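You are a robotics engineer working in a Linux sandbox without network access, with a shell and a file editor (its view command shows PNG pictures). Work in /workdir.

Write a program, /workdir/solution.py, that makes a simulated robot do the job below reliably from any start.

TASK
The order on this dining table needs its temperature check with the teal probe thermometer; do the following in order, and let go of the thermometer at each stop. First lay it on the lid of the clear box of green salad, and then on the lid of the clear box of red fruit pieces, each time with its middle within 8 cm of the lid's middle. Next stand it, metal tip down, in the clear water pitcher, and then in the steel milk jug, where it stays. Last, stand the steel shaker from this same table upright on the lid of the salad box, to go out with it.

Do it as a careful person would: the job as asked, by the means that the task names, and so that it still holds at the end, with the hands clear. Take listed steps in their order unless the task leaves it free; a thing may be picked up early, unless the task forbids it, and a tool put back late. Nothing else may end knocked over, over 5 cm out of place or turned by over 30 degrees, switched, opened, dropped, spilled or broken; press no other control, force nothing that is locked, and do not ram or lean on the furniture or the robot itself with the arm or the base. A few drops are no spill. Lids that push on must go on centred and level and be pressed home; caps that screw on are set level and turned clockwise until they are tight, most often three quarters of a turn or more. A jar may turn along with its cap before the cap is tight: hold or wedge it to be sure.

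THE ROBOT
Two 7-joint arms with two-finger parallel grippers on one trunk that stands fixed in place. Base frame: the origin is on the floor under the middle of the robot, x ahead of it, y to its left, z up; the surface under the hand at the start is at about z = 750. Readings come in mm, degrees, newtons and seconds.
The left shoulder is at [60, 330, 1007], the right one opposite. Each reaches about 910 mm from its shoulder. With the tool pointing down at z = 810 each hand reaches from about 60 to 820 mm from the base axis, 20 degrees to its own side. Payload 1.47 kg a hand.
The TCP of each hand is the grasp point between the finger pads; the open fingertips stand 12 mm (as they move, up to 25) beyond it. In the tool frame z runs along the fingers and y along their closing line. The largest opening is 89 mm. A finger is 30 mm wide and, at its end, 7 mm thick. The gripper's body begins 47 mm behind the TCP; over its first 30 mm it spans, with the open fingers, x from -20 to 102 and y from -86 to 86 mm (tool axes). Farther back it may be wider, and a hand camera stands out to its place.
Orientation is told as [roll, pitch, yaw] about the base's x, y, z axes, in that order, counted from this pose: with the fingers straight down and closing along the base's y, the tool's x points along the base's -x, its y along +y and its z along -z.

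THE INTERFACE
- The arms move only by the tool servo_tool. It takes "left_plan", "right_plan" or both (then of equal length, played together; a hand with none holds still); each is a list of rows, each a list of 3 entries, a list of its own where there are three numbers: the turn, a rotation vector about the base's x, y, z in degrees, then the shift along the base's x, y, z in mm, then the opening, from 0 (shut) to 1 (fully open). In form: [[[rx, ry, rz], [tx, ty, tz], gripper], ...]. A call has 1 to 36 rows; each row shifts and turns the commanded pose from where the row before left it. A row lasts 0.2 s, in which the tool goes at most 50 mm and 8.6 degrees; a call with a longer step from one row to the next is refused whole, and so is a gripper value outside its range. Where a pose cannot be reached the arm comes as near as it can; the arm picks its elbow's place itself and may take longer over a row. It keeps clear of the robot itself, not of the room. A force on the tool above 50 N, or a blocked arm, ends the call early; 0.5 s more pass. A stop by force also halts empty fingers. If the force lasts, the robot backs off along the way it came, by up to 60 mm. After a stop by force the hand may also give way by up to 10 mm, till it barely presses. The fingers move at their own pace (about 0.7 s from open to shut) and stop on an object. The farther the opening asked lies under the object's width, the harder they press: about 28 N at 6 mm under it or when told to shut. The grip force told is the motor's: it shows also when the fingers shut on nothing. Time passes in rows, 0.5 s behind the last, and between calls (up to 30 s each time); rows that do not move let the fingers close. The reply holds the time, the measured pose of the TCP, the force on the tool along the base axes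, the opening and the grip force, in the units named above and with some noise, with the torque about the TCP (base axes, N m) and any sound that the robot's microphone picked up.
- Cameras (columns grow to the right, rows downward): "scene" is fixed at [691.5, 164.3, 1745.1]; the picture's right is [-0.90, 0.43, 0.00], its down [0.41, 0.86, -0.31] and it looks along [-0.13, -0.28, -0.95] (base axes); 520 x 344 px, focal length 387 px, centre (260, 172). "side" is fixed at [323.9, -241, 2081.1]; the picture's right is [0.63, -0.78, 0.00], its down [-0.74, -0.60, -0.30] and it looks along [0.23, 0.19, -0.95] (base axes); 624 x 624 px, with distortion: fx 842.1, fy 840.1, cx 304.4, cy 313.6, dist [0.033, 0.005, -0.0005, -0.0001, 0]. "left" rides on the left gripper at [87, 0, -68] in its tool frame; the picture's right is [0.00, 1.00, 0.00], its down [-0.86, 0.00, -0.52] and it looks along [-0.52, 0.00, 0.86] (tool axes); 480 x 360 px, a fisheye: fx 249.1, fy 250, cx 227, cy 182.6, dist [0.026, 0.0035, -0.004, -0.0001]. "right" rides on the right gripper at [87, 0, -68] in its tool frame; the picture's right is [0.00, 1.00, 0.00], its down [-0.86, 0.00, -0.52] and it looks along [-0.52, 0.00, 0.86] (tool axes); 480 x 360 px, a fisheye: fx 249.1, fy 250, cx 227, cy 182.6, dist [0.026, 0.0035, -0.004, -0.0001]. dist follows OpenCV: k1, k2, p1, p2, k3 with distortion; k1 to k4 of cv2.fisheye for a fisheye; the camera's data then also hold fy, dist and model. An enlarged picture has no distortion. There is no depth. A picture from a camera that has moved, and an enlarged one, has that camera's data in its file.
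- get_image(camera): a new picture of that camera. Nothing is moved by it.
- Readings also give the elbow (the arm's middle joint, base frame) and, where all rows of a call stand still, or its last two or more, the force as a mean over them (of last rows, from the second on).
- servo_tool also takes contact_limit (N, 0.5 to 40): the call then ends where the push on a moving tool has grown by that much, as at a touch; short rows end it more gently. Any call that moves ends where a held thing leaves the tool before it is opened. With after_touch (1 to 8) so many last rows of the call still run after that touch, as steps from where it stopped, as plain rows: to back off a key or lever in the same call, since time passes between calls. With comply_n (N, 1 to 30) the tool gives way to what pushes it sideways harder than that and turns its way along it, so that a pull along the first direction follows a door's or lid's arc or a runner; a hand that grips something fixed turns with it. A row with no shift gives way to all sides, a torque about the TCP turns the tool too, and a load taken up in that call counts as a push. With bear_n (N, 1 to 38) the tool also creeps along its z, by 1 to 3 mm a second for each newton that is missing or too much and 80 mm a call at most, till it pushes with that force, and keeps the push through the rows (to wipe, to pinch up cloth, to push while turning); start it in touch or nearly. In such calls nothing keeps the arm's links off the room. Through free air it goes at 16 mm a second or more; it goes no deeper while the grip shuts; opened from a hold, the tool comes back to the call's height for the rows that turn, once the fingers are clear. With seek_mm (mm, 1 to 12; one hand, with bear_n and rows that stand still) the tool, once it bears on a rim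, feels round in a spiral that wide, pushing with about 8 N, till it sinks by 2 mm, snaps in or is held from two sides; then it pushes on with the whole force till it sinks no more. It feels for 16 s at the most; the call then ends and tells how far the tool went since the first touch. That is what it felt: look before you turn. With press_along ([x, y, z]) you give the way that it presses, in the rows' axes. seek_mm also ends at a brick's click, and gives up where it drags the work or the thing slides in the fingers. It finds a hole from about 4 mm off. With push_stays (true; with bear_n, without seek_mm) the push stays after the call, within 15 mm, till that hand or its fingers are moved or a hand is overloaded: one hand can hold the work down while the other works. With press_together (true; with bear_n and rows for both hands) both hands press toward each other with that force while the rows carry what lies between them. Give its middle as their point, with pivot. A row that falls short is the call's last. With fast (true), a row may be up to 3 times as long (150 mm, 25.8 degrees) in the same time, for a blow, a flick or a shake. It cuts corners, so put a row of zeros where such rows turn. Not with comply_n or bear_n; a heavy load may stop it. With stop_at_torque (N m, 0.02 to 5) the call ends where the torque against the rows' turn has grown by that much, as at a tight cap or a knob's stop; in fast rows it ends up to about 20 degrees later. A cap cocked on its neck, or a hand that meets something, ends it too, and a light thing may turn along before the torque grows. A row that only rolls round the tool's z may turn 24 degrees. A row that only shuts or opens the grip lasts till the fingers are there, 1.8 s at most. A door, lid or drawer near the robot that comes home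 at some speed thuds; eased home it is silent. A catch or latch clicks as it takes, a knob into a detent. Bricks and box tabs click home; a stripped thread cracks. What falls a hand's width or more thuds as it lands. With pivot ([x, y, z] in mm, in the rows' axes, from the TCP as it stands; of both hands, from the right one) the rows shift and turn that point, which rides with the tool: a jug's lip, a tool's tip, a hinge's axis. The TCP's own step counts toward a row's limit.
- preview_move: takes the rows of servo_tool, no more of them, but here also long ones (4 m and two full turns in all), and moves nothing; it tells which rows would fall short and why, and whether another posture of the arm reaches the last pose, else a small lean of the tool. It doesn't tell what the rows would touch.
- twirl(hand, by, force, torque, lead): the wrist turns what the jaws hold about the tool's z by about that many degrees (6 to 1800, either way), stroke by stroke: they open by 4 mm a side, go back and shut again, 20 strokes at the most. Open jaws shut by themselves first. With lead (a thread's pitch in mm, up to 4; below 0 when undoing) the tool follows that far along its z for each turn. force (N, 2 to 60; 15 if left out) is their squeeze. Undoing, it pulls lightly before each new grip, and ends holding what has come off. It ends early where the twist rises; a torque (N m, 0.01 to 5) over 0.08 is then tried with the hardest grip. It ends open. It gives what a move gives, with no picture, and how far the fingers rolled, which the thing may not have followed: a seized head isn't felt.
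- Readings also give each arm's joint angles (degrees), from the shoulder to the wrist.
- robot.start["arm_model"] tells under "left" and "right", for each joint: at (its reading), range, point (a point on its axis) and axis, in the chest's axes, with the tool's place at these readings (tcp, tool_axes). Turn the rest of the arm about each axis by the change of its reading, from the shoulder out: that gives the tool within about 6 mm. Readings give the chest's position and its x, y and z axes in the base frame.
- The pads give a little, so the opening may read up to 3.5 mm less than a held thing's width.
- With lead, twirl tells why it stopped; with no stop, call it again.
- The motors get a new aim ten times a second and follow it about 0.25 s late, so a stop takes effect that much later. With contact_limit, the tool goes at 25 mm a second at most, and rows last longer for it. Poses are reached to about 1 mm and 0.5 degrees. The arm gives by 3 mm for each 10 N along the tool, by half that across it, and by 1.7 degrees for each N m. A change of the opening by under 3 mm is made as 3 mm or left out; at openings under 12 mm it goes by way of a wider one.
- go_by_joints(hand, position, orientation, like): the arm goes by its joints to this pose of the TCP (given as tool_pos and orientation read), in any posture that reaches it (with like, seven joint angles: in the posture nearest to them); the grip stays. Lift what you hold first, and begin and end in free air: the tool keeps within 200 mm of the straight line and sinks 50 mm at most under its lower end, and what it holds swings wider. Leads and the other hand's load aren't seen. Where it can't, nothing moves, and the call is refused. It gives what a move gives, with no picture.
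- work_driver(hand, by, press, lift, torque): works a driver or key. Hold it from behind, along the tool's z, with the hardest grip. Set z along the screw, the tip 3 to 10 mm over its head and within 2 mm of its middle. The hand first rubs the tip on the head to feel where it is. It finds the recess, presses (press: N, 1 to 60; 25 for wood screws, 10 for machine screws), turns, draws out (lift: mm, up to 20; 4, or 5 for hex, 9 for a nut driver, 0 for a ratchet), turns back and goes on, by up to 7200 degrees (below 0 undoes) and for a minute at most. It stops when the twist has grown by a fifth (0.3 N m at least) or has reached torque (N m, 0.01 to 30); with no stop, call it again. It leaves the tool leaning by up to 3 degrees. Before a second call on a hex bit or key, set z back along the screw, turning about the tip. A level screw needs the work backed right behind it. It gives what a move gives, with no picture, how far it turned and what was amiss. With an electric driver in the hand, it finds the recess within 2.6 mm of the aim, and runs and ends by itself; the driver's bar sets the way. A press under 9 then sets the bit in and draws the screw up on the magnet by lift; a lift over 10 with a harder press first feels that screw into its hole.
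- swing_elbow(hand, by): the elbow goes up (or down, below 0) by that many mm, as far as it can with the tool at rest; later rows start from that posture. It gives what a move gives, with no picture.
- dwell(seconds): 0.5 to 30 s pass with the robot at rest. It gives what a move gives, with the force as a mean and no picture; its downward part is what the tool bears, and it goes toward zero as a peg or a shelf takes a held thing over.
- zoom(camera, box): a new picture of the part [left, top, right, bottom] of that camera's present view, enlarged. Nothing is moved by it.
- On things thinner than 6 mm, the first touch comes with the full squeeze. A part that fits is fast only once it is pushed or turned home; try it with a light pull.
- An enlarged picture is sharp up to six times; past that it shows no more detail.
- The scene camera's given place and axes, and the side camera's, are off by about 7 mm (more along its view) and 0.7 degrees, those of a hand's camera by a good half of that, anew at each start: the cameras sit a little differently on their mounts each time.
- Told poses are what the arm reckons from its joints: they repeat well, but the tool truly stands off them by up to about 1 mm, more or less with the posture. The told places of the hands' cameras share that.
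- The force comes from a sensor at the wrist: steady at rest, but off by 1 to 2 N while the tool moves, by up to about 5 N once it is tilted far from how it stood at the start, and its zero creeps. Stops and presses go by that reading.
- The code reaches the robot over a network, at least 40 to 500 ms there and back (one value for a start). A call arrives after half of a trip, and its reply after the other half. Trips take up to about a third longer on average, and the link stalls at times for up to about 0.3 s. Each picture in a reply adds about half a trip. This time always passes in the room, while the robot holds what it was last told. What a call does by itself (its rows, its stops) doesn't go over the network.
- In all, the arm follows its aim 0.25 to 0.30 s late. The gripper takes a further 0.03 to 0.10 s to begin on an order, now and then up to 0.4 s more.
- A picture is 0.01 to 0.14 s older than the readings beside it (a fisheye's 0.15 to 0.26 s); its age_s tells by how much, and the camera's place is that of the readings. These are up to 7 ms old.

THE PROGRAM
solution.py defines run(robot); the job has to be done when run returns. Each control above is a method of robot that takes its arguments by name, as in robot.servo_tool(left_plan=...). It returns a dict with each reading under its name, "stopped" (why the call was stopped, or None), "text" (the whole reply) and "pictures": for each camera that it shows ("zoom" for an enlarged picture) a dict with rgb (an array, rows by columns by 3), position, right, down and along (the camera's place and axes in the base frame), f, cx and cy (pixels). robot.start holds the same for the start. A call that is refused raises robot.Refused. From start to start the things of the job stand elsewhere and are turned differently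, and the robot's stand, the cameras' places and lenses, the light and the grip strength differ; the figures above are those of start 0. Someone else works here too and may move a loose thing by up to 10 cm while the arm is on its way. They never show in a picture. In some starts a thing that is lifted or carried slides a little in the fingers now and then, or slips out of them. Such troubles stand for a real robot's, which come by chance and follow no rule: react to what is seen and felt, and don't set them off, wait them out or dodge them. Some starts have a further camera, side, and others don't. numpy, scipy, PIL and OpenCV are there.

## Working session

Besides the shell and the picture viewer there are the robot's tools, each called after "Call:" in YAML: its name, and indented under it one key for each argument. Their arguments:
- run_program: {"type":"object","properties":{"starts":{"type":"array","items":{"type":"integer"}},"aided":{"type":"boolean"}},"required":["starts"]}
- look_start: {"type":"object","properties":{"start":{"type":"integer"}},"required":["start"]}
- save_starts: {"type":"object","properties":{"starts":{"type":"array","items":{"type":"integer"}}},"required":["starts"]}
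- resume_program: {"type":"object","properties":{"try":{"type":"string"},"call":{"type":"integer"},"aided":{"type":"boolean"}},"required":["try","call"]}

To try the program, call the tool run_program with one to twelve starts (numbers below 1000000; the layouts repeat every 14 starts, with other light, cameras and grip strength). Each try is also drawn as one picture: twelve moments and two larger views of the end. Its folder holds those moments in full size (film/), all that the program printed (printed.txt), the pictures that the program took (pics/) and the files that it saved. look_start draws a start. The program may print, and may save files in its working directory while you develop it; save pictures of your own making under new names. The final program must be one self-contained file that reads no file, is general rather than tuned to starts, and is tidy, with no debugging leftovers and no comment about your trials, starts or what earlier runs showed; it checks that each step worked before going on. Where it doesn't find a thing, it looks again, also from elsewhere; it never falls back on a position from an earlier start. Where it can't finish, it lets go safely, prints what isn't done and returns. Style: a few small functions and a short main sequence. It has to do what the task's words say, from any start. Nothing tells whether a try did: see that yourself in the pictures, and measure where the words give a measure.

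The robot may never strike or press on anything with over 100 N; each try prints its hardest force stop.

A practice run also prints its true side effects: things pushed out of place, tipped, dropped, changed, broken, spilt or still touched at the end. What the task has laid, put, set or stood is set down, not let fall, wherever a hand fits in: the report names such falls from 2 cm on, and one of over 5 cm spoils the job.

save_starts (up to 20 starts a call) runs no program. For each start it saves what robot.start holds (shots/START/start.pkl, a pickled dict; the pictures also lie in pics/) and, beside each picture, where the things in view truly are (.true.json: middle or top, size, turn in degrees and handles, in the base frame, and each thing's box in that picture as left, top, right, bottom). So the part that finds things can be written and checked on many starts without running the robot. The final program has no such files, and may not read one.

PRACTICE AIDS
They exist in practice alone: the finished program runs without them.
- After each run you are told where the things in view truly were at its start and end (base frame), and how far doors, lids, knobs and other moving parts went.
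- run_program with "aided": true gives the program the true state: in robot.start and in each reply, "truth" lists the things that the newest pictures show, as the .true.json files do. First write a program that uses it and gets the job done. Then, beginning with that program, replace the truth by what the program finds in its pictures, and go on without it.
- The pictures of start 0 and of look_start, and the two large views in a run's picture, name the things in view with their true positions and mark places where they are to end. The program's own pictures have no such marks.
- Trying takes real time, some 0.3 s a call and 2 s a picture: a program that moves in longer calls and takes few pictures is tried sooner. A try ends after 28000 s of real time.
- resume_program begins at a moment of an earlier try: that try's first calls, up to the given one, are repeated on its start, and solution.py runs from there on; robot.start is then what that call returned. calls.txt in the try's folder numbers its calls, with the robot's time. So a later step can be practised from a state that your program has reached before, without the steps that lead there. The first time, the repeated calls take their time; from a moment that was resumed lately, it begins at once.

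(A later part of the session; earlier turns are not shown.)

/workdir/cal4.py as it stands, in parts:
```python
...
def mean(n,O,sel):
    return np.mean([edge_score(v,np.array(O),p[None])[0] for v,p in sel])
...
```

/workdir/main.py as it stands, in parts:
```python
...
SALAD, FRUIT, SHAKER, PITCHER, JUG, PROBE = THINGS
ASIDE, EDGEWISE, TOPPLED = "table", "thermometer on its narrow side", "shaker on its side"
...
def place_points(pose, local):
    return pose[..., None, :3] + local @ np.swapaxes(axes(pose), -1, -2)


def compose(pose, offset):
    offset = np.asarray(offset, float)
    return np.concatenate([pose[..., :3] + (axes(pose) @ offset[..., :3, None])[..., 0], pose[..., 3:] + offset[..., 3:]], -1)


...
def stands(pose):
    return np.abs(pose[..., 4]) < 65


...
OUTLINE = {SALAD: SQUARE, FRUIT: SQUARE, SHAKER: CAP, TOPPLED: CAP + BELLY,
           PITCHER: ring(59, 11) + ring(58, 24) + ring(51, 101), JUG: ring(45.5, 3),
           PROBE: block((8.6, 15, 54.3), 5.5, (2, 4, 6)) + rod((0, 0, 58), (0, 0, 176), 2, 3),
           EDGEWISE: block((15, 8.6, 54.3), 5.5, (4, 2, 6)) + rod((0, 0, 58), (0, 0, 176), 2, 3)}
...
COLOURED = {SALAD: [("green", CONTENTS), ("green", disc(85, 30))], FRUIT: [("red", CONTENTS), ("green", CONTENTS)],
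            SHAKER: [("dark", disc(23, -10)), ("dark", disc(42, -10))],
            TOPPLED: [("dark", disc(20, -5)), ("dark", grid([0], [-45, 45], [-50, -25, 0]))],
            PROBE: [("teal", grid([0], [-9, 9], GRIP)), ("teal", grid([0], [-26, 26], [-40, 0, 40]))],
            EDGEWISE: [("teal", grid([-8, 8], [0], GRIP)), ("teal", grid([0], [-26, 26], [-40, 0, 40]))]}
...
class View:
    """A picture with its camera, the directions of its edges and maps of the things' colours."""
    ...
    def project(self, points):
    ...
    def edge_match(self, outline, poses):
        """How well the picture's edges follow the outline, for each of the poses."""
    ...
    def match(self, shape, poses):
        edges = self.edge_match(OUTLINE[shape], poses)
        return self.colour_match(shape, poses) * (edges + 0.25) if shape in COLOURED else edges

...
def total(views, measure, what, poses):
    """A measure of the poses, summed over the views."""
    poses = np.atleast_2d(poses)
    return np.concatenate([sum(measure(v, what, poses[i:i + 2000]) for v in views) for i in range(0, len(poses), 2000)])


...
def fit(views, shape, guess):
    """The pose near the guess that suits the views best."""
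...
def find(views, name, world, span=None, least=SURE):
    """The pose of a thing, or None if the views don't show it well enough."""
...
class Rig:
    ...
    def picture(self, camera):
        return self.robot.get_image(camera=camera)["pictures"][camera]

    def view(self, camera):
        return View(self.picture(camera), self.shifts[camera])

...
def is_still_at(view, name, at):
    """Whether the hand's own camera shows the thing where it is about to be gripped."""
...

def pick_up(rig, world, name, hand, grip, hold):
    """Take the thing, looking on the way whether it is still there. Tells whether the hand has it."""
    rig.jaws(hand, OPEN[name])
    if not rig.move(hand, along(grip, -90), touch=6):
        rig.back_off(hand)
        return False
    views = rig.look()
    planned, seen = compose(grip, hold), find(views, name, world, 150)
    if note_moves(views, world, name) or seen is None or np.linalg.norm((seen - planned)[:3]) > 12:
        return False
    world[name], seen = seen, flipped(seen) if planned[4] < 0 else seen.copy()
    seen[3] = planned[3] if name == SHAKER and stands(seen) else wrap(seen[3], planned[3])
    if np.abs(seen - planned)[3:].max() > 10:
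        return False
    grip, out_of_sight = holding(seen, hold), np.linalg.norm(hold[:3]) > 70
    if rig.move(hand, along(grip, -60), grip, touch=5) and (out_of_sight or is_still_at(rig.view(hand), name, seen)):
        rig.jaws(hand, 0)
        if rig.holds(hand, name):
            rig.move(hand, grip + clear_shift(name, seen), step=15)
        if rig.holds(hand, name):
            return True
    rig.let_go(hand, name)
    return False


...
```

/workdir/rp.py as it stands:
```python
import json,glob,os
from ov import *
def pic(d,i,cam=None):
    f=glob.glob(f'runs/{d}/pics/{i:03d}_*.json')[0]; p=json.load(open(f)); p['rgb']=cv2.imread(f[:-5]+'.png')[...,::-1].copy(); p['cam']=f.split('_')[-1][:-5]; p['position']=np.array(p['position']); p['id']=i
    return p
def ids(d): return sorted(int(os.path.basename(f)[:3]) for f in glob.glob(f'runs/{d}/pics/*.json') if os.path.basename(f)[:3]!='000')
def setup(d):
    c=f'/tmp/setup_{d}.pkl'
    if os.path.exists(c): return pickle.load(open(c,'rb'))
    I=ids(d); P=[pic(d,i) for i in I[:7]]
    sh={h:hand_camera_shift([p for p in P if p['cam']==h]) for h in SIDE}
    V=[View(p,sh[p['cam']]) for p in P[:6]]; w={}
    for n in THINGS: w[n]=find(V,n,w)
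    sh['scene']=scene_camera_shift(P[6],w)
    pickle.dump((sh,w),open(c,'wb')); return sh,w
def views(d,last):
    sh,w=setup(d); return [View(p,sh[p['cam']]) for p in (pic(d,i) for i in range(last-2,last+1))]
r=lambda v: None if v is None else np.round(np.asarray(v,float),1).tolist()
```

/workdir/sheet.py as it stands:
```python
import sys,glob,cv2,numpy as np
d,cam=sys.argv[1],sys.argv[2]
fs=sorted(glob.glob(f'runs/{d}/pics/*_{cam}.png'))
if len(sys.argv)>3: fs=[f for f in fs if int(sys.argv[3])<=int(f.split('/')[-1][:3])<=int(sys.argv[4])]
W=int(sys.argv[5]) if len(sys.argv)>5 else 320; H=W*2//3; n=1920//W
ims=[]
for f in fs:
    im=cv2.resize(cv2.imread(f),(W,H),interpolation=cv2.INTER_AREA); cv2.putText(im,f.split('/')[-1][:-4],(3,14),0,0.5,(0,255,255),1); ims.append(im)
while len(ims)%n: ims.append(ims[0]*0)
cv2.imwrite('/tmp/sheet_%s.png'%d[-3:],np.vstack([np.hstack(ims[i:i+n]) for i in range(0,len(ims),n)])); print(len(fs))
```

Call:
run_program:
  starts: [158,159,160,161,162,163,164,165,166,167,168,169]

```text
start 158: the program ran to its end; ended at 368 s after 151 calls; force stops 0; side effects: none; picture: runs/041_start158/film.png
truly, at the start (base frame, mm): probe thermometer middle [378.0, -152.0, 760.0], turned -111.0 degrees; salad box middle [676.0, 75.0, 780.0], turned -155.0 degrees; fruit box middle [534.0, 20.0, 780.0], turned 88.0 degrees; water pitcher top [540.0, -300.0, 754.0], turned -100.0 degrees; oregano shaker middle [440.0, 230.0, 815.0], turned 0.0 degrees; water pitcher middle [540.0, -329.0, 830.0], turned 0.0 degrees; milk jug middle [750.0, -171.0, 825.0], turned 65.0 degrees
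truly, at the end (base frame, mm): probe thermometer middle [716.0, -162.0, 859.0], turned 179.0 degrees; salad box middle [676.0, 75.0, 780.0], turned -155.0 degrees; fruit box middle [534.0, 20.0, 780.0], turned 88.0 degrees; water pitcher top [540.0, -300.0, 754.0], turned -100.0 degrees; oregano shaker middle [681.0, 75.0, 875.0], turned -5.0 degrees; water pitcher middle [540.0, -329.0, 830.0], turned 0.0 degrees

start 159: the program ran to its end; ended at 353 s after 167 calls; force stops 0; side effects: none; picture: runs/041_start159/film.png
truly, at the start (base frame, mm): probe thermometer middle [464.0, -211.0, 760.0], turned 0.0 degrees; salad box middle [512.0, -32.0, 780.0], turned -122.0 degrees; fruit box middle [358.0, 105.0, 780.0], turned 178.0 degrees; oregano shaker middle [440.0, 230.0, 815.0], turned 0.0 degrees; water pitcher middle [540.0, -329.0, 830.0], turned 0.0 degrees
truly, at the end (base frame, mm): probe thermometer middle [819.0, -120.0, 859.0], turned -170.0 degrees; salad box middle [512.0, -32.0, 780.0], turned -122.0 degrees; fruit box middle [358.0, 105.0, 780.0], turned 178.0 degrees; water pitcher top [540.0, -300.0, 754.0], turned -100.0 degrees; oregano shaker middle [513.0, -32.0, 875.0], turned -28.0 degrees; water pitcher middle [540.0, -329.0, 830.0], turned 0.0 degrees

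start 160: the program ran to its end; ended at 358 s after 172 calls; force stops 0; side effects: none; picture: runs/041_start160/film.png
truly, at the start (base frame, mm): probe thermometer middle [410.0, -175.0, 760.0], turned 92.0 degrees; salad box middle [687.0, 56.0, 780.0], turned 117.0 degrees; fruit box middle [375.0, 42.0, 780.0], turned -139.0 degrees; water pitcher top [540.0, -300.0, 754.0], turned -100.0 degrees; oregano shaker middle [440.0, 230.0, 815.0], turned 0.0 degrees; water pitcher middle [540.0, -329.0, 830.0], turned 0.0 degrees; milk jug middle [730.0, -216.0, 825.0], turned -6.0 degrees
truly, at the end (base frame, mm): probe thermometer middle [725.0, -185.0, 859.0], turned 171.0 degrees; salad box middle [687.0, 56.0, 780.0], turned 117.0 degrees; fruit box middle [375.0, 42.0, 780.0], turned -139.0 degrees; water pitcher top [540.0, -300.0, 754.0], turned -100.0 degrees; oregano shaker middle [690.0, 56.0, 875.0], turned -30.0 degrees; water pitcher middle [540.0, -329.0, 830.0], turned 0.0 degrees

start 161: the program ran to its end; ended at 347 s after 155 calls; force stops 0; side effects: none; picture: runs/041_start161/film.png
truly, at the start (base frame, mm): probe thermometer middle [460.0, -42.0, 760.0], turned -85.0 degrees; salad box middle [661.0, 113.0, 780.0], turned 103.0 degrees; fruit box middle [350.0, 112.0, 780.0], turned -102.0 degrees; oregano shaker middle [390.0, 280.0, 815.0], turned 0.0 degrees; water pitcher middle [490.0, -279.0, 830.0], turned 0.0 degrees; milk jug middle [598.0, -83.0, 825.0], turned 11.0 degrees
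truly, at the end (base frame, mm): probe thermometer middle [585.0, -50.0, 859.0], turned 149.0 degrees; salad box middle [661.0, 113.0, 780.0], turned 103.0 degrees; fruit box middle [350.0, 112.0, 780.0], turned -102.0 degrees; water pitcher top [490.0, -250.0, 754.0], turned -100.0 degrees; oregano shaker middle [658.0, 110.0, 875.0], turned -21.0 degrees; water pitcher middle [490.0, -279.0, 830.0], turned 0.0 degrees

start 162: the program ran to its end; ended at 353 s after 158 calls; force stops 0; side effects: none; picture: runs/041_start162/film.png
truly, at the start (base frame, mm): probe thermometer middle [492.0, -8.0, 760.0], turned 5.0 degrees; salad box middle [587.0, 184.0, 780.0], turned 138.0 degrees; fruit box middle [402.0, 164.0, 780.0], turned 118.0 degrees; water pitcher top [490.0, -200.0, 754.0], turned -100.0 degrees; oregano shaker middle [390.0, 330.0, 815.0], turned 0.0 degrees; water pitcher middle [490.0, -229.0, 830.0], turned 0.0 degrees; milk jug middle [731.0, -11.0, 825.0], turned 120.0 degrees
truly, at the end (base frame, mm): probe thermometer middle [699.0, -21.0, 859.0], turned 149.0 degrees; salad box middle [587.0, 184.0, 780.0], turned 138.0 degrees; fruit box middle [402.0, 164.0, 780.0], turned 118.0 degrees; oregano shaker middle [589.0, 185.0, 875.0], turned -20.0 degrees; water pitcher middle [491.0, -227.0, 830.0], turned 2.0 degrees

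start 163: the program ran to its end; ended at 342 s after 157 calls; force stops 0; side effects: none; picture: runs/041_start163/film.png
truly, at the start (base frame, mm): probe thermometer middle [410.0, -54.0, 760.0], turned 15.0 degrees; salad box middle [631.0, 166.0, 780.0], turned 131.0 degrees; fruit box middle [365.0, 172.0, 780.0], turned 62.0 degrees; water pitcher top [540.0, -200.0, 754.0], turned -100.0 degrees; oregano shaker middle [440.0, 330.0, 815.0], turned 0.0 degrees; water pitcher middle [540.0, -229.0, 830.0], turned 0.0 degrees; milk jug middle [693.0, -65.0, 825.0], turned -11.0 degrees
truly, at the end (base frame, mm): probe thermometer middle [691.0, -33.0, 859.0], turned 148.0 degrees; salad box middle [631.0, 166.0, 780.0], turned 131.0 degrees; fruit box middle [365.0, 172.0, 780.0], turned 62.0 degrees; oregano shaker middle [634.0, 165.0, 875.0], turned -21.0 degrees; water pitcher middle [540.0, -228.0, 830.0], turned 0.0 degrees

start 164: the program ran to its end; ended at 342 s after 153 calls; force stops 0; side effects: none; picture: runs/041_start164/film.png
truly, at the start (base frame, mm): probe thermometer middle [404.0, -125.0, 760.0], turned 103.0 degrees; salad box middle [563.0, 66.0, 780.0], turned -89.0 degrees; fruit box middle [374.0, 91.0, 780.0], turned 66.0 degrees; water pitcher top [540.0, -300.0, 754.0], turned -100.0 degrees; oregano shaker middle [440.0, 230.0, 815.0], turned 0.0 degrees; water pitcher middle [540.0, -329.0, 830.0], turned 0.0 degrees; milk jug middle [724.0, -124.0, 825.0], turned -139.0 degrees
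truly, at the end (base frame, mm): probe thermometer middle [734.0, -144.0, 859.0], turned 178.0 degrees; salad box middle [563.0, 66.0, 780.0], turned -89.0 degrees; fruit box middle [374.0, 91.0, 780.0], turned 66.0 degrees; water pitcher top [540.0, -300.0, 754.0], turned -100.0 degrees; oregano shaker middle [566.0, 71.0, 875.0], turned -21.0 degrees; water pitcher middle [540.0, -329.0, 830.0], turned 0.0 degrees

start 165: the program ran to its end; ended at 310 s after 150 calls; force stops 0; side effects: none; picture: runs/041_start165/film.png
truly, at the start (base frame, mm): probe thermometer middle [481.0, -76.0, 760.0], turned -180.0 degrees; salad box middle [726.0, 67.0, 780.0], turned -10.0 degrees; fruit box middle [393.0, 81.0, 780.0], turned 125.0 degrees; water pitcher top [540.0, -300.0, 754.0], turned -100.0 degrees; oregano shaker middle [440.0, 230.0, 815.0], turned 0.0 degrees; water pitcher middle [540.0, -329.0, 830.0], turned 0.0 degrees
truly, at the end (base frame, mm): probe thermometer middle [823.0, -90.0, 859.0], turned -179.0 degrees; salad box middle [726.0, 67.0, 780.0], turned -10.0 degrees; fruit box middle [393.0, 81.0, 780.0], turned 125.0 degrees; water pitcher top [539.0, -299.0, 754.0], turned -101.0 degrees; oregano shaker middle [722.0, 71.0, 875.0], turned 55.0 degrees; water pitcher middle [539.0, -328.0, 830.0], turned -1.0 degrees

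start 166: the program ran to its end; ended at 337 s after 155 calls; force stops 0; side effects: none; picture: runs/041_start166/film.png
truly, at the start (base frame, mm): probe thermometer middle [460.0, -138.0, 760.0], turned -76.0 degrees; salad box middle [639.0, 139.0, 780.0], turned 73.0 degrees; fruit box middle [413.0, 53.0, 780.0], turned -173.0 degrees; water pitcher top [590.0, -250.0, 754.0], turned -100.0 degrees; oregano shaker middle [490.0, 280.0, 815.0], turned 0.0 degrees; water pitcher middle [590.0, -279.0, 830.0], turned 0.0 degrees; milk jug middle [742.0, -95.0, 825.0], turned 102.0 degrees
truly, at the end (base frame, mm): probe thermometer middle [707.0, -96.0, 859.0], turned 152.0 degrees; salad box middle [639.0, 139.0, 780.0], turned 73.0 degrees; fruit box middle [413.0, 53.0, 780.0], turned -173.0 degrees; oregano shaker middle [640.0, 141.0, 875.0], turned -20.0 degrees; water pitcher middle [590.0, -279.0, 830.0], turned 0.0 degrees

start 167: the program ran to its end; ended at 382 s after 185 calls; force stops 0; side effects: none; picture: runs/041_start167/film.png
truly, at the start (base frame, mm): probe thermometer middle [312.0, -4.0, 760.0], turned -85.0 degrees; salad box middle [603.0, 82.0, 780.0], turned 132.0 degrees; fruit box middle [446.0, 31.0, 780.0], turned -108.0 degrees; water pitcher top [490.0, -300.0, 754.0], turned -100.0 degrees; oregano shaker middle [390.0, 230.0, 815.0], turned 0.0 degrees; water pitcher middle [490.0, -329.0, 830.0], turned 0.0 degrees
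truly, at the end (base frame, mm): probe thermometer middle [750.0, -73.0, 859.0], turned -172.0 degrees; salad box middle [603.0, 82.0, 780.0], turned 132.0 degrees; fruit box middle [446.0, 31.0, 780.0], turned -108.0 degrees; water pitcher top [490.0, -299.0, 754.0], turned -100.0 degrees; oregano shaker middle [602.0, 82.0, 875.0], turned 3.0 degrees; water pitcher middle [490.0, -328.0, 830.0], turned 0.0 degrees

start 168: the program ran to its end; ended at 330 s after 157 calls; force stops 0; side effects: none; picture: runs/041_start168/film.png
truly, at the start (base frame, mm): probe thermometer middle [474.0, -134.0, 760.0], turned 77.0 degrees; salad box middle [868.0, 10.0, 780.0], turned 90.0 degrees; fruit box middle [598.0, 7.0, 780.0], turned -86.0 degrees; water pitcher top [590.0, -300.0, 754.0], turned -100.0 degrees; oregano shaker middle [490.0, 230.0, 815.0], turned 0.0 degrees; water pitcher middle [590.0, -329.0, 830.0], turned 0.0 degrees; milk jug middle [785.0, -175.0, 825.0], turned -53.0 degrees
truly, at the end (base frame, mm): probe thermometer middle [800.0, -159.0, 859.0], turned 179.0 degrees; salad box middle [868.0, 10.0, 780.0], turned 90.0 degrees; fruit box middle [598.0, 7.0, 780.0], turned -86.0 degrees; water pitcher top [590.0, -300.0, 754.0], turned -100.0 degrees; oregano shaker middle [870.0, 9.0, 875.0], turned -65.0 degrees; water pitcher middle [590.0, -329.0, 830.0], turned 0.0 degrees

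start 169: the program ran to its end; ended at 1168 s after 539 calls; force stops 0; side effects: shaker tipped; shaker was dropped, not set down; oregano shaker was let fall 16 cm into its place; picture: runs/041_start169/film.png
truly, at the start (base frame, mm): probe thermometer middle [428.0, -186.0, 760.0], turned -176.0 degrees; salad box middle [810.0, 47.0, 780.0], turned -125.0 degrees; fruit box middle [384.0, 50.0, 780.0], turned 0.0 degrees; water pitcher top [540.0, -300.0, 754.0], turned -100.0 degrees; oregano shaker middle [440.0, 230.0, 815.0], turned 0.0 degrees; milk jug middle [652.0, 49.0, 825.0], turned 4.0 degrees; water pitcher middle [540.0, -329.0, 830.0], turned 0.0 degrees
truly, at the end (base frame, mm): probe thermometer middle [642.0, 74.0, 859.0], turned -140.0 degrees; salad box middle [810.0, 47.0, 780.0], turned -125.0 degrees; fruit box middle [384.0, 50.0, 780.0], turned 0.0 degrees; water pitcher top [540.0, -300.0, 754.0], turned -100.0 degrees; oregano shaker middle [644.0, 220.0, 784.0], turned 8.0 degrees; water pitcher middle [540.0, -329.0, 830.0], turned 0.0 degrees
Stopped: the shaker doesn't stay at the salad box. Not done: shaker to the salad box
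```

```bash
cd /workdir && cmp main.py solution.py && cat > seq.py <<'EOF'
import sys,glob
for f in sorted(glob.glob(f'runs/{sys.argv[1]}*/calls.txt')):
    print(f.split('/')[1],''.join({'servo_tool':'s','get_image':'I','go_by_joints':'j','preview_move':'p','dwell':'D','swing_elbow':'E'}[l.split()[3]] for l in open(f) if l[0].isdigit()))
EOF
python seq.py 041; python sheet.py 041_start169 scene 140 999 240
```

```text
041_start158 ssjsjIIjjIIjjIIIjpspssIIIsIsspsIIIssssIIIpssIIIsIsspsIIIssssIIIsjjpspssIIIsIsspsIIIssssIIIsjpspssIIIsIsspsIIIssssIIIsjjpspssIIIsIsspsIIIssssIIIsjIIIIII
041_start159 ssjjIIjjIIjjIIIjpspssIIIsIsspsIIIssssIIIsjpspssIIIsIsspsIIIssssIIIsjjpspssIIIsIsspsIIIssssIIIsjpspssIIIsIsspsIIIssssIIIsjpspssIIIIIIsjjpspssIIIsIsspsIIIssssIIIsjIIIIII
041_start160 ssjsjIIjjIIjjIIIjpspssIIIsIsspsDssIIIsjpspssIIIsIsspsIIIssssIIIpssIIIsIsspsIIIssssIIIsjjpspssIIIsIsspsIIIssssIIIsjpspssIIIsIsspsIIIssssIIIsjpspssIIIsIsspsIIIssssIIIsjIIIIII
041_start161 ssjjIIjjIIjjIIIjpspssIIIsIsspsIIIssssIIIsjpspssIIIsIsspsIIIssssIIIsjjpspssIIIsIsspsIIIssssIIIsjjpspssIIIsIsspsIIIssssIIIsjjpspssIIIsIsspsIIIssssIIIsjIIIIII
041_start162 sssjsjIIjjIIjjIIIjpspssIIIsIsspsIIIssssIIIsjjpspssIIIsIsspsIIIssssIIIsjjpspssIIIsIsspsIIIssssIIIsjjpspssIIIsIsspsIIIssssIIIsjjpspssIIIsIsspsIIIssssIIIsjIIIIII
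041_start163 sssjjIIjjIIjjIIIjpspssIIIsIsspsIIIssssIIIsjjpspssIIIsIsspsIIIssssIIIsjjpspssIIIsIsspsIIIssssIIIsjjpspssIIIsIsspsIIIssssIIIsjjpspssIIIsIsspsIIIssssIIIsjIIIIII
041_start164 ssjjIIjjIIjjIIIjpspssIIIsIsspsIIIssssIIIsjjpspssIIIsIsspsIIIssssIIIsjpspssIIIsIsspsIIIssssIIIsjpspssIIIsIsspsIIIssssIIIsjpspssIIIsIsspsIIIssssIIIsjIIIIII
041_start165 ssjjIIjjIIjjIIIjpspssIIIsIsspsIIIssssIIIpssIIIsIsspsIIIssssIIIsjjpspssIIIsIsspsIIIssssIIIsjpspssIIIsIsspsIIIssssIIIsjjpspssIIIsIsspsIIIssssIIIsjIIIIII
041_start166 sssjjIIjjIIjjIIIjpspssIIIsIsspsIIIssssIIIsjpspssIIIsIsspsIIIssssIIIsjjpspssIIIsIsspsIIIssssIIIsjjpspssIIIsIsspsIIIssssIIIsjpspssIIIsIsspsIIIssssIIIsjIIIIII
041_start167 ssjjIIjjIIjjIIIjpspssIIIsIsspsIIIssssIIIsjpspssIIIsIsspsIIIssssIIIsjjpspssIIIsIssssIIIsjpspssIIIsIsspsIIIssssIIIsjpspssIIIsIsspsIIIssssIIIsjpspssIIIIIIsjpspssIIIsIsspsIIIssssIIIsjIIIIII
041_start168 sssjsjIIjjIIjjIIIjpspssIIIsIsspsIIIssssIIIsjjpspssIIIsIsspsIIIssssIIIsjjpspssIIIsIsspsIIIssssIIIsjpspssIIIsIsspsIIIssssIIIsjjpspssIIIsIsspsIIIssssIIIsjIIIIII
041_start169 sssjjIIjjIIjjIIIpspssIIIsIsspsIIIssssIIIpssIIIsIsspsIIIssssIIIsjjpspssIIIsIsspsIIIssssIIIsjpspssIIIsIsspsIIIssssIIIsjjpspssIIIsIsspsDssIIIssjjIIjjIIjjIIIjpspssIIIIIIsssjjIIjjIIjjIIIjpspssIIIIIIsssjjIIjjIIjjIIIjpspssIIIIIIsssjjIIjjIIjjIIIjpspssIIIIIIsssjjIIjjIIjjIIIjpspssIIIIIIsssjjIIjjIIjjIIIssjjIIjjIIjjIIIjpspssIIIIIIsssjjIIjjIIjjIIIssjjIIjjIIjjIIIjpspssIIIIIIsssjjIIjjIIjjIIIjpspssIIIIIIsjpspssIIIIIIsssjjIIjjIIjjIIIjpspssIIIsIssIIIsssjjIIjjIIjjIIIssjjIIjjIIjjIIIjpspssIIIIIIsssjjIIjjIIjjIIIssjjIIjjIIjjIIIjpspssIIIIIIsssjjIIjjIIjjIII
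42
```

View /workdir/runs/041_start169/film.png

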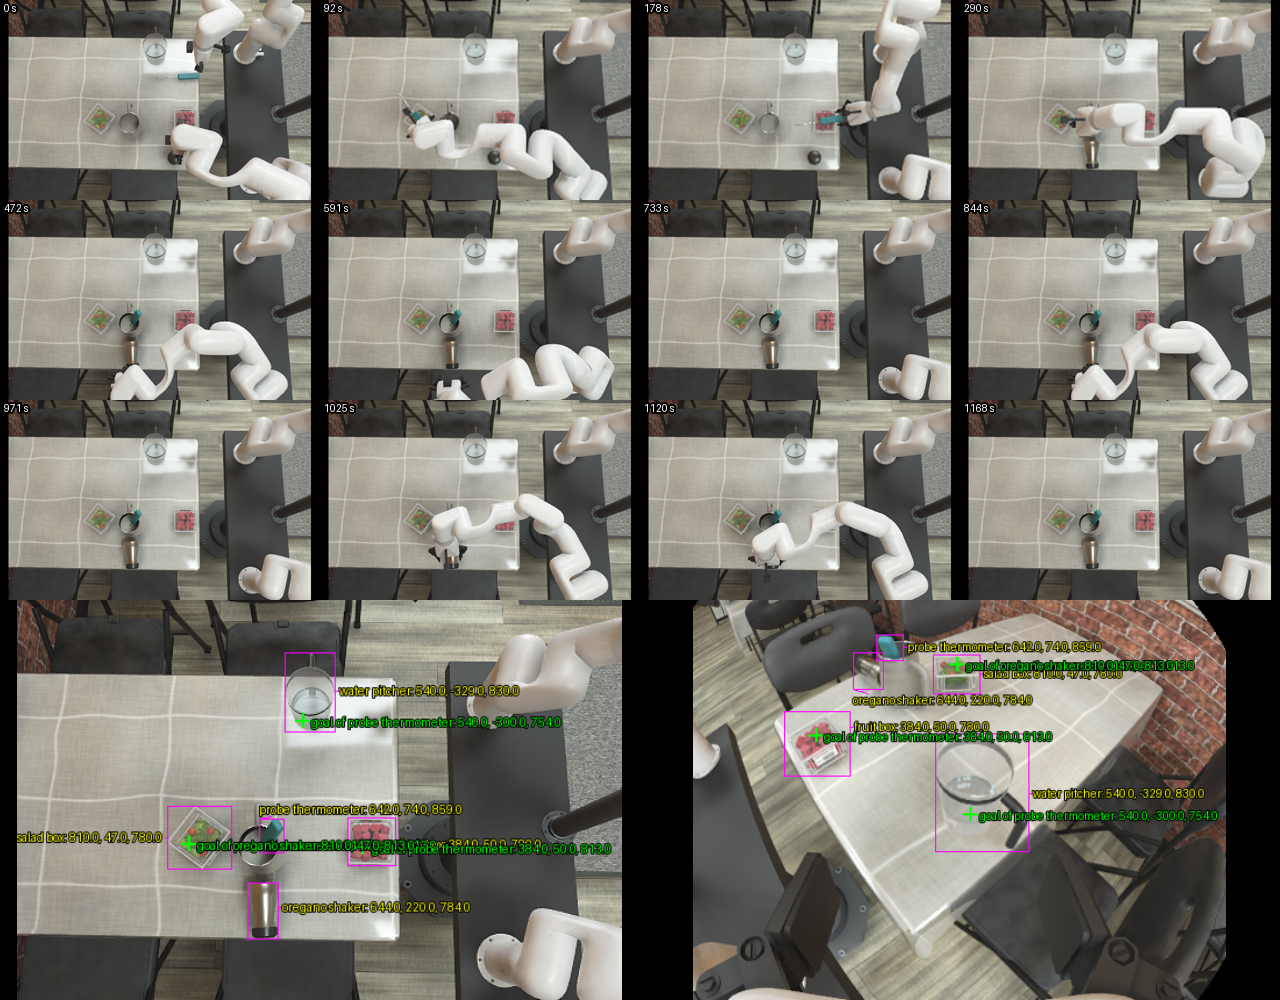

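View /tmp/sheet_169.png

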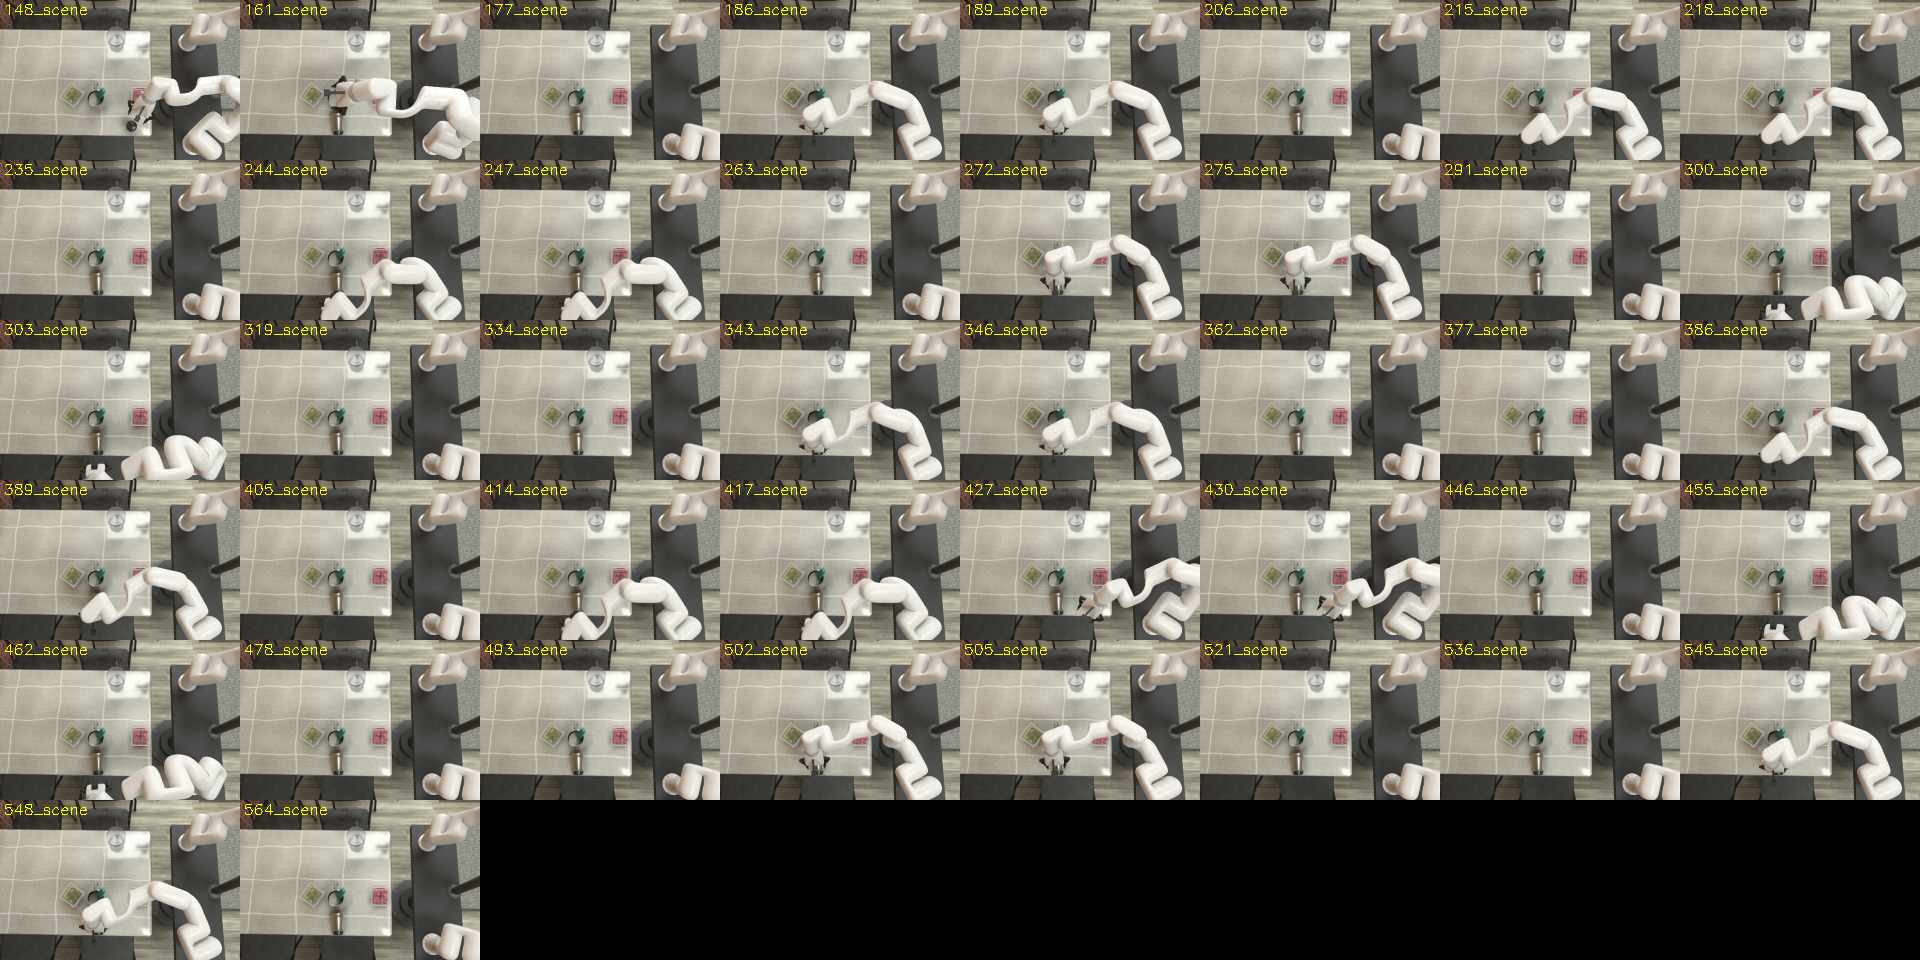

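```bash
cd /workdir && cat ov.py && cat > ev16.py <<'EOF'
from rp import *
d='041_start169'; sh,w=setup(d)
T=np.array([638.0,263.5,782,-82,90])
ims=[]
for i in (161,186,215,244,272,300,343,386,414,417,455,502,545):
    V=views(d,i); p=fit(V,TOPPLED,T); f=find(V,SHAKER,w,150)
    sh_=lambda v:[round(float(cv2.remap(v.colours[c], v.project(place_points(p[None], pts)), None, cv2.INTER_LINEAR).mean()),2) for c,pts in COLOURED[TOPPLED]]
    print(i,'find',r(f),'fit',r(p),'ev',np.round([v.match(TOPPLED,p[None])[0] for v in V],2),'edge',np.round([v.edge_match(OUTLINE[TOPPLED],p[None])[0] for v in V],2),[sh_(v) for v in V],flush=True)
    im=V[0].picture['rgb'][...,::-1].copy()
    for k,(c,pts) in enumerate(COLOURED[TOPPLED]):
        for q in V[0].project(place_points(p,pts)): cv2.circle(im,(int(q[0]),int(q[1])),2,(0,255*(1-k),255*k),-1)
    cv2.putText(im,str(i),(3,14),0,0.5,(0,255,255),1); ims.append(im)
ims=ims[1:13]
cv2.imwrite('/tmp/x.png',np.vstack([np.hstack(ims[i:i+4]) for i in (0,4,8)]))
EOF
python ev16.py
```

```text
import pickle,sys,numpy as np,cv2
from main import *
def load(run,s):
    return pickle.load(open(f'runs/{run}_start{s}/log.pkl','rb'))
def view(D,i):
    e=D['log'][i]; return View(e['pic'],D['shifts'][e['cam']])
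def draw(v,name,poses,half=70,scale=4,cols=((0,255,0),(255,0,0),(255,255,0))):
    c=v.project(poses[0][:3]); img=v.picture['rgb']
    M=np.float32([[scale,0,-(c[0]-half)*scale],[0,scale,-(c[1]-half)*scale]])
    out=cv2.warpAffine(img,M,(2*half*scale,)*2,flags=cv2.INTER_CUBIC)
    for pose,col in zip(poses,cols):
        points, runs, face, other, rounding = np.split(np.array(OUTLINE[name]), [3, 6, 9, 12], 1); P=pose[None]
        rays = np.einsum("nji,nj->ni", axes(P), v.eye - P[:, :3])[:, None] - points
        shown = np.einsum("nki,ki->nk", rays, face) * np.einsum("nki,ki->nk", rays, other) < 0
        o = unit(np.cross(runs, rays)); pts = points + rounding * o * np.sign((o * (face + other)).sum(-1, keepdims=True))
        for p in v.project(place_points(P,pts))[0][shown[0]]:
            q=(p-c+half)*scale; cv2.circle(out,(int(q[0]),int(q[1])),2,col,-1)
    return out
def tile(ims,cols,path):
    h=max(i.shape[0] for i in ims); ims=[cv2.resize(i,(h,h)) for i in ims]; ims+=[0*ims[0]]*(-len(ims)%cols)
    cv2.imwrite(path,np.vstack([np.hstack(ims[i:i+cols]) for i in range(0,len(ims),cols)])[...,::-1])
if __name__=='__main__':
    ims=[]
    for a in sys.argv[1:]:
        run,s,i=a.split(':'); D=load(run,s); i=int(i)
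        c=next(c for c in D['calls'] if c['f']=='find' and c['ids'][0]==i and c['name']==PROBE)
        print(a,{k:v.round(1) for k,v in D['shifts'].items()})
        T=D['log'][c['ids'][-1]]['true'][PROBE]
        V=[view(D,j) for j in c['ids']]
        print([ [round(float(v.match(PROBE,p[None])[0]),2) for v in V] for p in (T,c['out'])])
        for v in V:
            near=np.linalg.norm(v.eye-T[:3])<300
            ims.append(draw(v,PROBE,[T,c['out']],*((100,2) if near else (40,5))))
    tile(ims,3,'v/ov.png')
161 find None fit [639.6, 269.2, 782.0, -82.5, 90.0] ev [0.22 0.   0.35] edge [0.51 0.17 0.44] [[0.83, 0.67], [0.61, 0.99], [0.92, 0.52]]
186 find None fit [639.6, 270.6, 782.0, -85.5, 90.0] ev [0.72 0.   0.17] edge [0.95 0.15 0.18] [[1.0, 0.5], [0.65, 0.99], [0.94, 0.67]]
215 find None fit [640.0, 268.7, 782.0, -86.0, 90.0] ev [0.89 0.   0.  ] edge [0.92 0.13 0.21] [[1.0, 0.3], [0.64, 0.98], [0.0, 0.0]]
244 find [523.1, 314.9, 859.0, 0.0, 0.0] fit [640.2, 267.7, 782.0, -85.9, 90.0] ev [1.12 0.   0.1 ] edge [0.96 0.08 0.44] [[0.99, 0.08], [0.67, 0.93], [0.32, 0.22]]
272 find None fit [638.2, 269.4, 782.0, -83.4, 90.0] ev [0.52 0.   0.23] edge [0.66 0.21 0.27] [[0.96, 0.49], [0.63, 1.0], [0.91, 0.58]]
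300 find None fit [640.3, 267.5, 782.0, -84.9, 90.0] ev [1.21 0.   0.42] edge [0.96 0.12 0.56] [[1.0, 0.0], [0.7, 0.94], [0.99, 0.59]]
343 find None fit [639.8, 270.0, 782.0, -85.6, 90.0] ev [0.74 0.   0.16] edge [0.99 0.15 0.16] [[1.0, 0.5], [0.61, 0.98], [0.93, 0.67]]
386 find None fit [639.9, 270.5, 782.0, -85.7, 90.0] ev [0.89 0.   0.  ] edge [0.94 0.15 0.03] [[1.0, 0.32], [0.7, 0.97], [0.0, 0.0]]
414 find [520.3, 314.0, 859.0, 0.0, 0.0] fit [640.3, 267.4, 782.0, -86.3, 90.0] ev [1.06 0.   0.15] edge [0.9  0.1  0.45] [[0.99, 0.09], [0.69, 0.95], [0.39, 0.23]]
417 find [519.0, 315.2, 859.0, 0.0, 0.0] fit [640.4, 267.2, 782.0, -86.0, 90.0] ev [1.07 0.   0.16] edge [0.91 0.09 0.48] [[0.99, 0.09], [0.66, 0.94], [0.4, 0.22]]
455 find [639.7, 278.6, 782.0, 94.5, 90.0] fit [640.2, 267.7, 782.0, -85.7, 90.0] ev [1.24 0.   0.4 ] edge [0.99 0.12 0.55] [[1.0, 0.0], [0.7, 0.92], [0.99, 0.61]]
502 find None fit [637.6, 269.6, 782.0, -83.6, 90.0] ev [0.48 0.   0.21] edge [0.67 0.26 0.29] [[0.95, 0.52], [0.71, 1.0], [0.9, 0.63]]
545 find None fit [639.8, 270.7, 782.0, -85.5, 90.0] ev [0.75 0.   0.16] edge [0.99 0.16 0.15] [[1.0, 0.5], [0.69, 0.99], [0.93, 0.67]]
```

View /tmp/x.png

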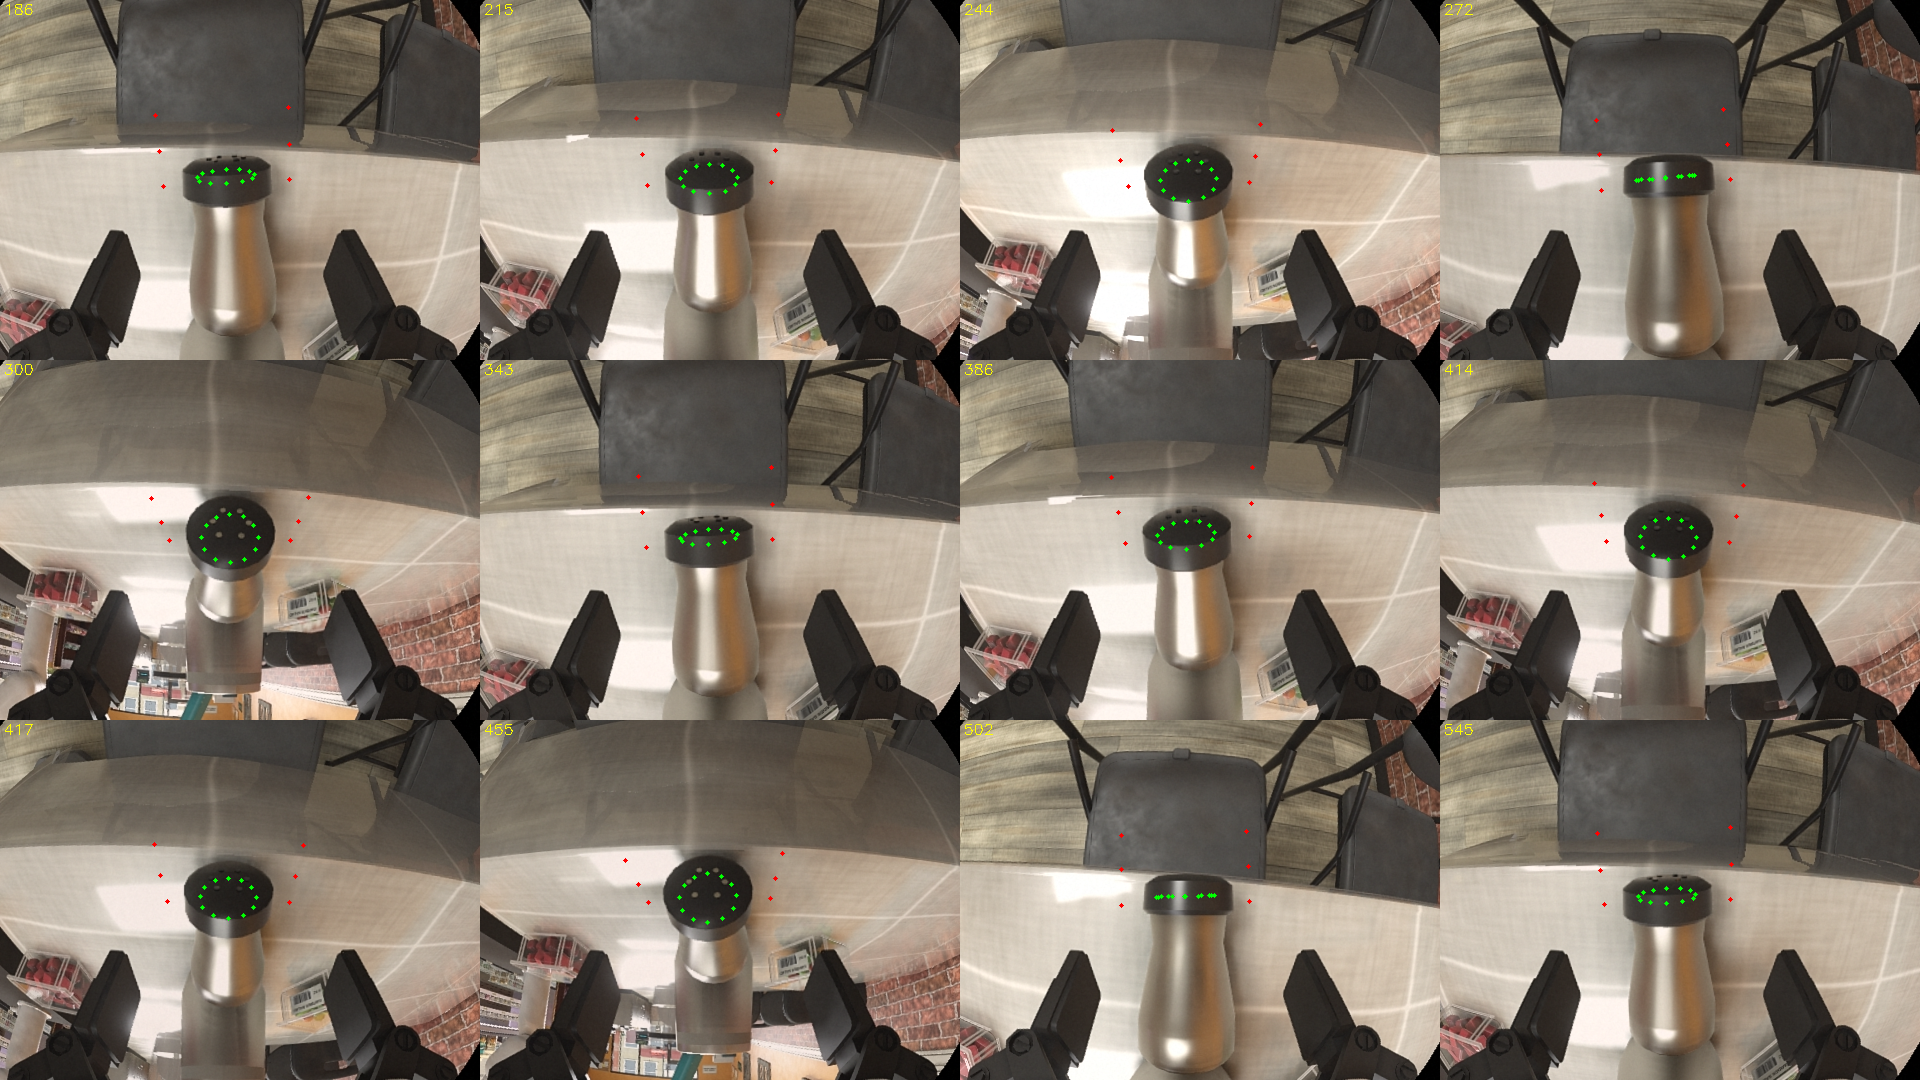

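```bash
cd /workdir && python - <<'EOF'
s=open('main.py').read()
s=s.replace('''def pick_up(rig, world, name, hand, grip, hold):''','''def find_close(views, name, world):
    """The pose of a thing that a hand is about to take, or None. For a lying shaker the nearest view has to do."""
    if name == PROBE or stands(world[name]):
        return find(views, name, world, 150)
    at = fit(views, TOPPLED, world[name])
    return at if is_still_at(min(views, key=lambda view: np.linalg.norm(view.eye - at[:3])), name, at) else None


def pick_up(rig, world, name, hand, grip, hold):''')
s=s.replace("compose(grip, hold), find(views, name, world, 150)","compose(grip, hold), find_close(views, name, world)")
open('main.py','w').write(s)
EOF
cat main.py dbg.py > solution.py; cat topple.py; cat wedge.py; sed -n 126,140p runs/041_start169/calls.txt
cat > ev17.py <<'EOF'
from rp import *
d='041_start169'; sh,w=setup(d); I=ids(d)
for i in (186,215,244,272,300,343,386,414,455,502,545):
    k=I.index(i); P=[pic(d,j) for j in I[k-9:k-3]]; V=[View(p,sh[p['cam']]) for p in P]
    at=find(V,SHAKER,w); w2=dict(w); w2[SHAKER]=at
    print(i,r(at),at is not None and total(V,View.match,TOPPLED,at).round(2),at is not None and r(find_close(views(d,i),SHAKER,w2)),flush=True)
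EOF
python ev17.py
```

```text
# ---- practice only: the shaker is first tipped over on the table
STEPS = STEPS[4:]
_TP = []
_put = put_down
def put_down(rig, world, name, target, hand, grip, hold):
    if _TP: return _put(rig, world, name, target, hand, grip, hold)
    _TP.append(1); rng = np.random.default_rng(int(rig.robot.start["pictures"]["scene"]["rgb"].sum()) % 100000 + 1)
    cones = posts(world, [name]); goals = []
    while len(goals) < 8:
        g = np.array([rng.uniform(380, 800), world[SHAKER][1] - rng.uniform(80, 430), TABLE + 109, rng.uniform(0, 360), rng.choice([-38, 38])]); e = holding(g, hold)
        if load_gap(name, g, cones) > 45 and np.isfinite(merit(hand, e, hand_gap(hand, e, 89, cones) - 15)) and stretch(hand, raised(e, 45)) < REACH: goals.append(g)
    g = carry(rig, world, hand, name, hold, goals)
    if g is not None: lower(rig, hand, name, hold, g)
    _note("    DROP tilted", _r(g)); rig.let_go(hand, name); rig.robot.dwell(seconds=3)
    return False


# ---- practice only: provoked early release in vessels
_WD = dict(seen=[], rng=None)
_lower3 = lower
def lower(rig, hand, name, hold, goal):
    if _WD["rng"] is None: _WD["rng"] = np.random.default_rng(int(rig.robot.start["pictures"]["scene"]["rgb"].sum()) % 100000 + 1)
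    rng = _WD["rng"]
    if name == PROBE and stands(goal) and all(apart(goal, g) > 110 for g in _WD["seen"]):
        _WD["seen"].append(goal)
        end = holding(goal, hold); hover = end + clear_shift(name, goal); k = rng.uniform(0.15, 0.45)
        rig.move(hand, hover, end + k * (hover - end), touch=4)
        _note("    DROP early", round(k * 182))
        return True
    return _lower3(rig, hand, name, hold, goal)
126 274.7 s get_image
127 280.5 s servo_tool
128 280.6 s get_image
129 282.4 s servo_tool
130 284.2 s servo_tool
131 284.7 s preview_move
132 288.2 s servo_tool
133 290.3 s dwell
134 291.7 s servo_tool
135 295.9 s servo_tool
136 295.9 s get_image
137 296.0 s get_image
138 296.1 s get_image
139 300.7 s servo_tool
140 302.1 s servo_tool
186 [642.7, 278.8, 782.0, 91.5, 90.0] [2.17] None
215 [641.4, 279.1, 782.0, 91.8, 90.0] [2.07] None
244 [641.6, 279.7, 782.0, 91.7, 90.0] [2.11] None
272 [641.4, 279.2, 782.0, 91.7, 90.0] [2.18] None
300 [641.1, 279.1, 782.0, 94.5, 90.0] [2.05] None
343 [642.1, 279.0, 782.0, 91.1, 90.0] [2.11] None
386 [643.3, 278.7, 782.0, 90.5, 90.0] [2.17] None
414 [641.7, 278.7, 782.0, 94.1, 90.0] [2.11] None
455 [642.4, 278.6, 782.0, 90.3, 90.0] [2.03] [639.7, 278.6, 782.0, 94.5, 90.0]
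502 [642.1, 278.8, 782.0, 94.9, 90.0] [2.04] None
545 [642.6, 278.9, 782.0, 91.7, 90.0] [2.07] None
```

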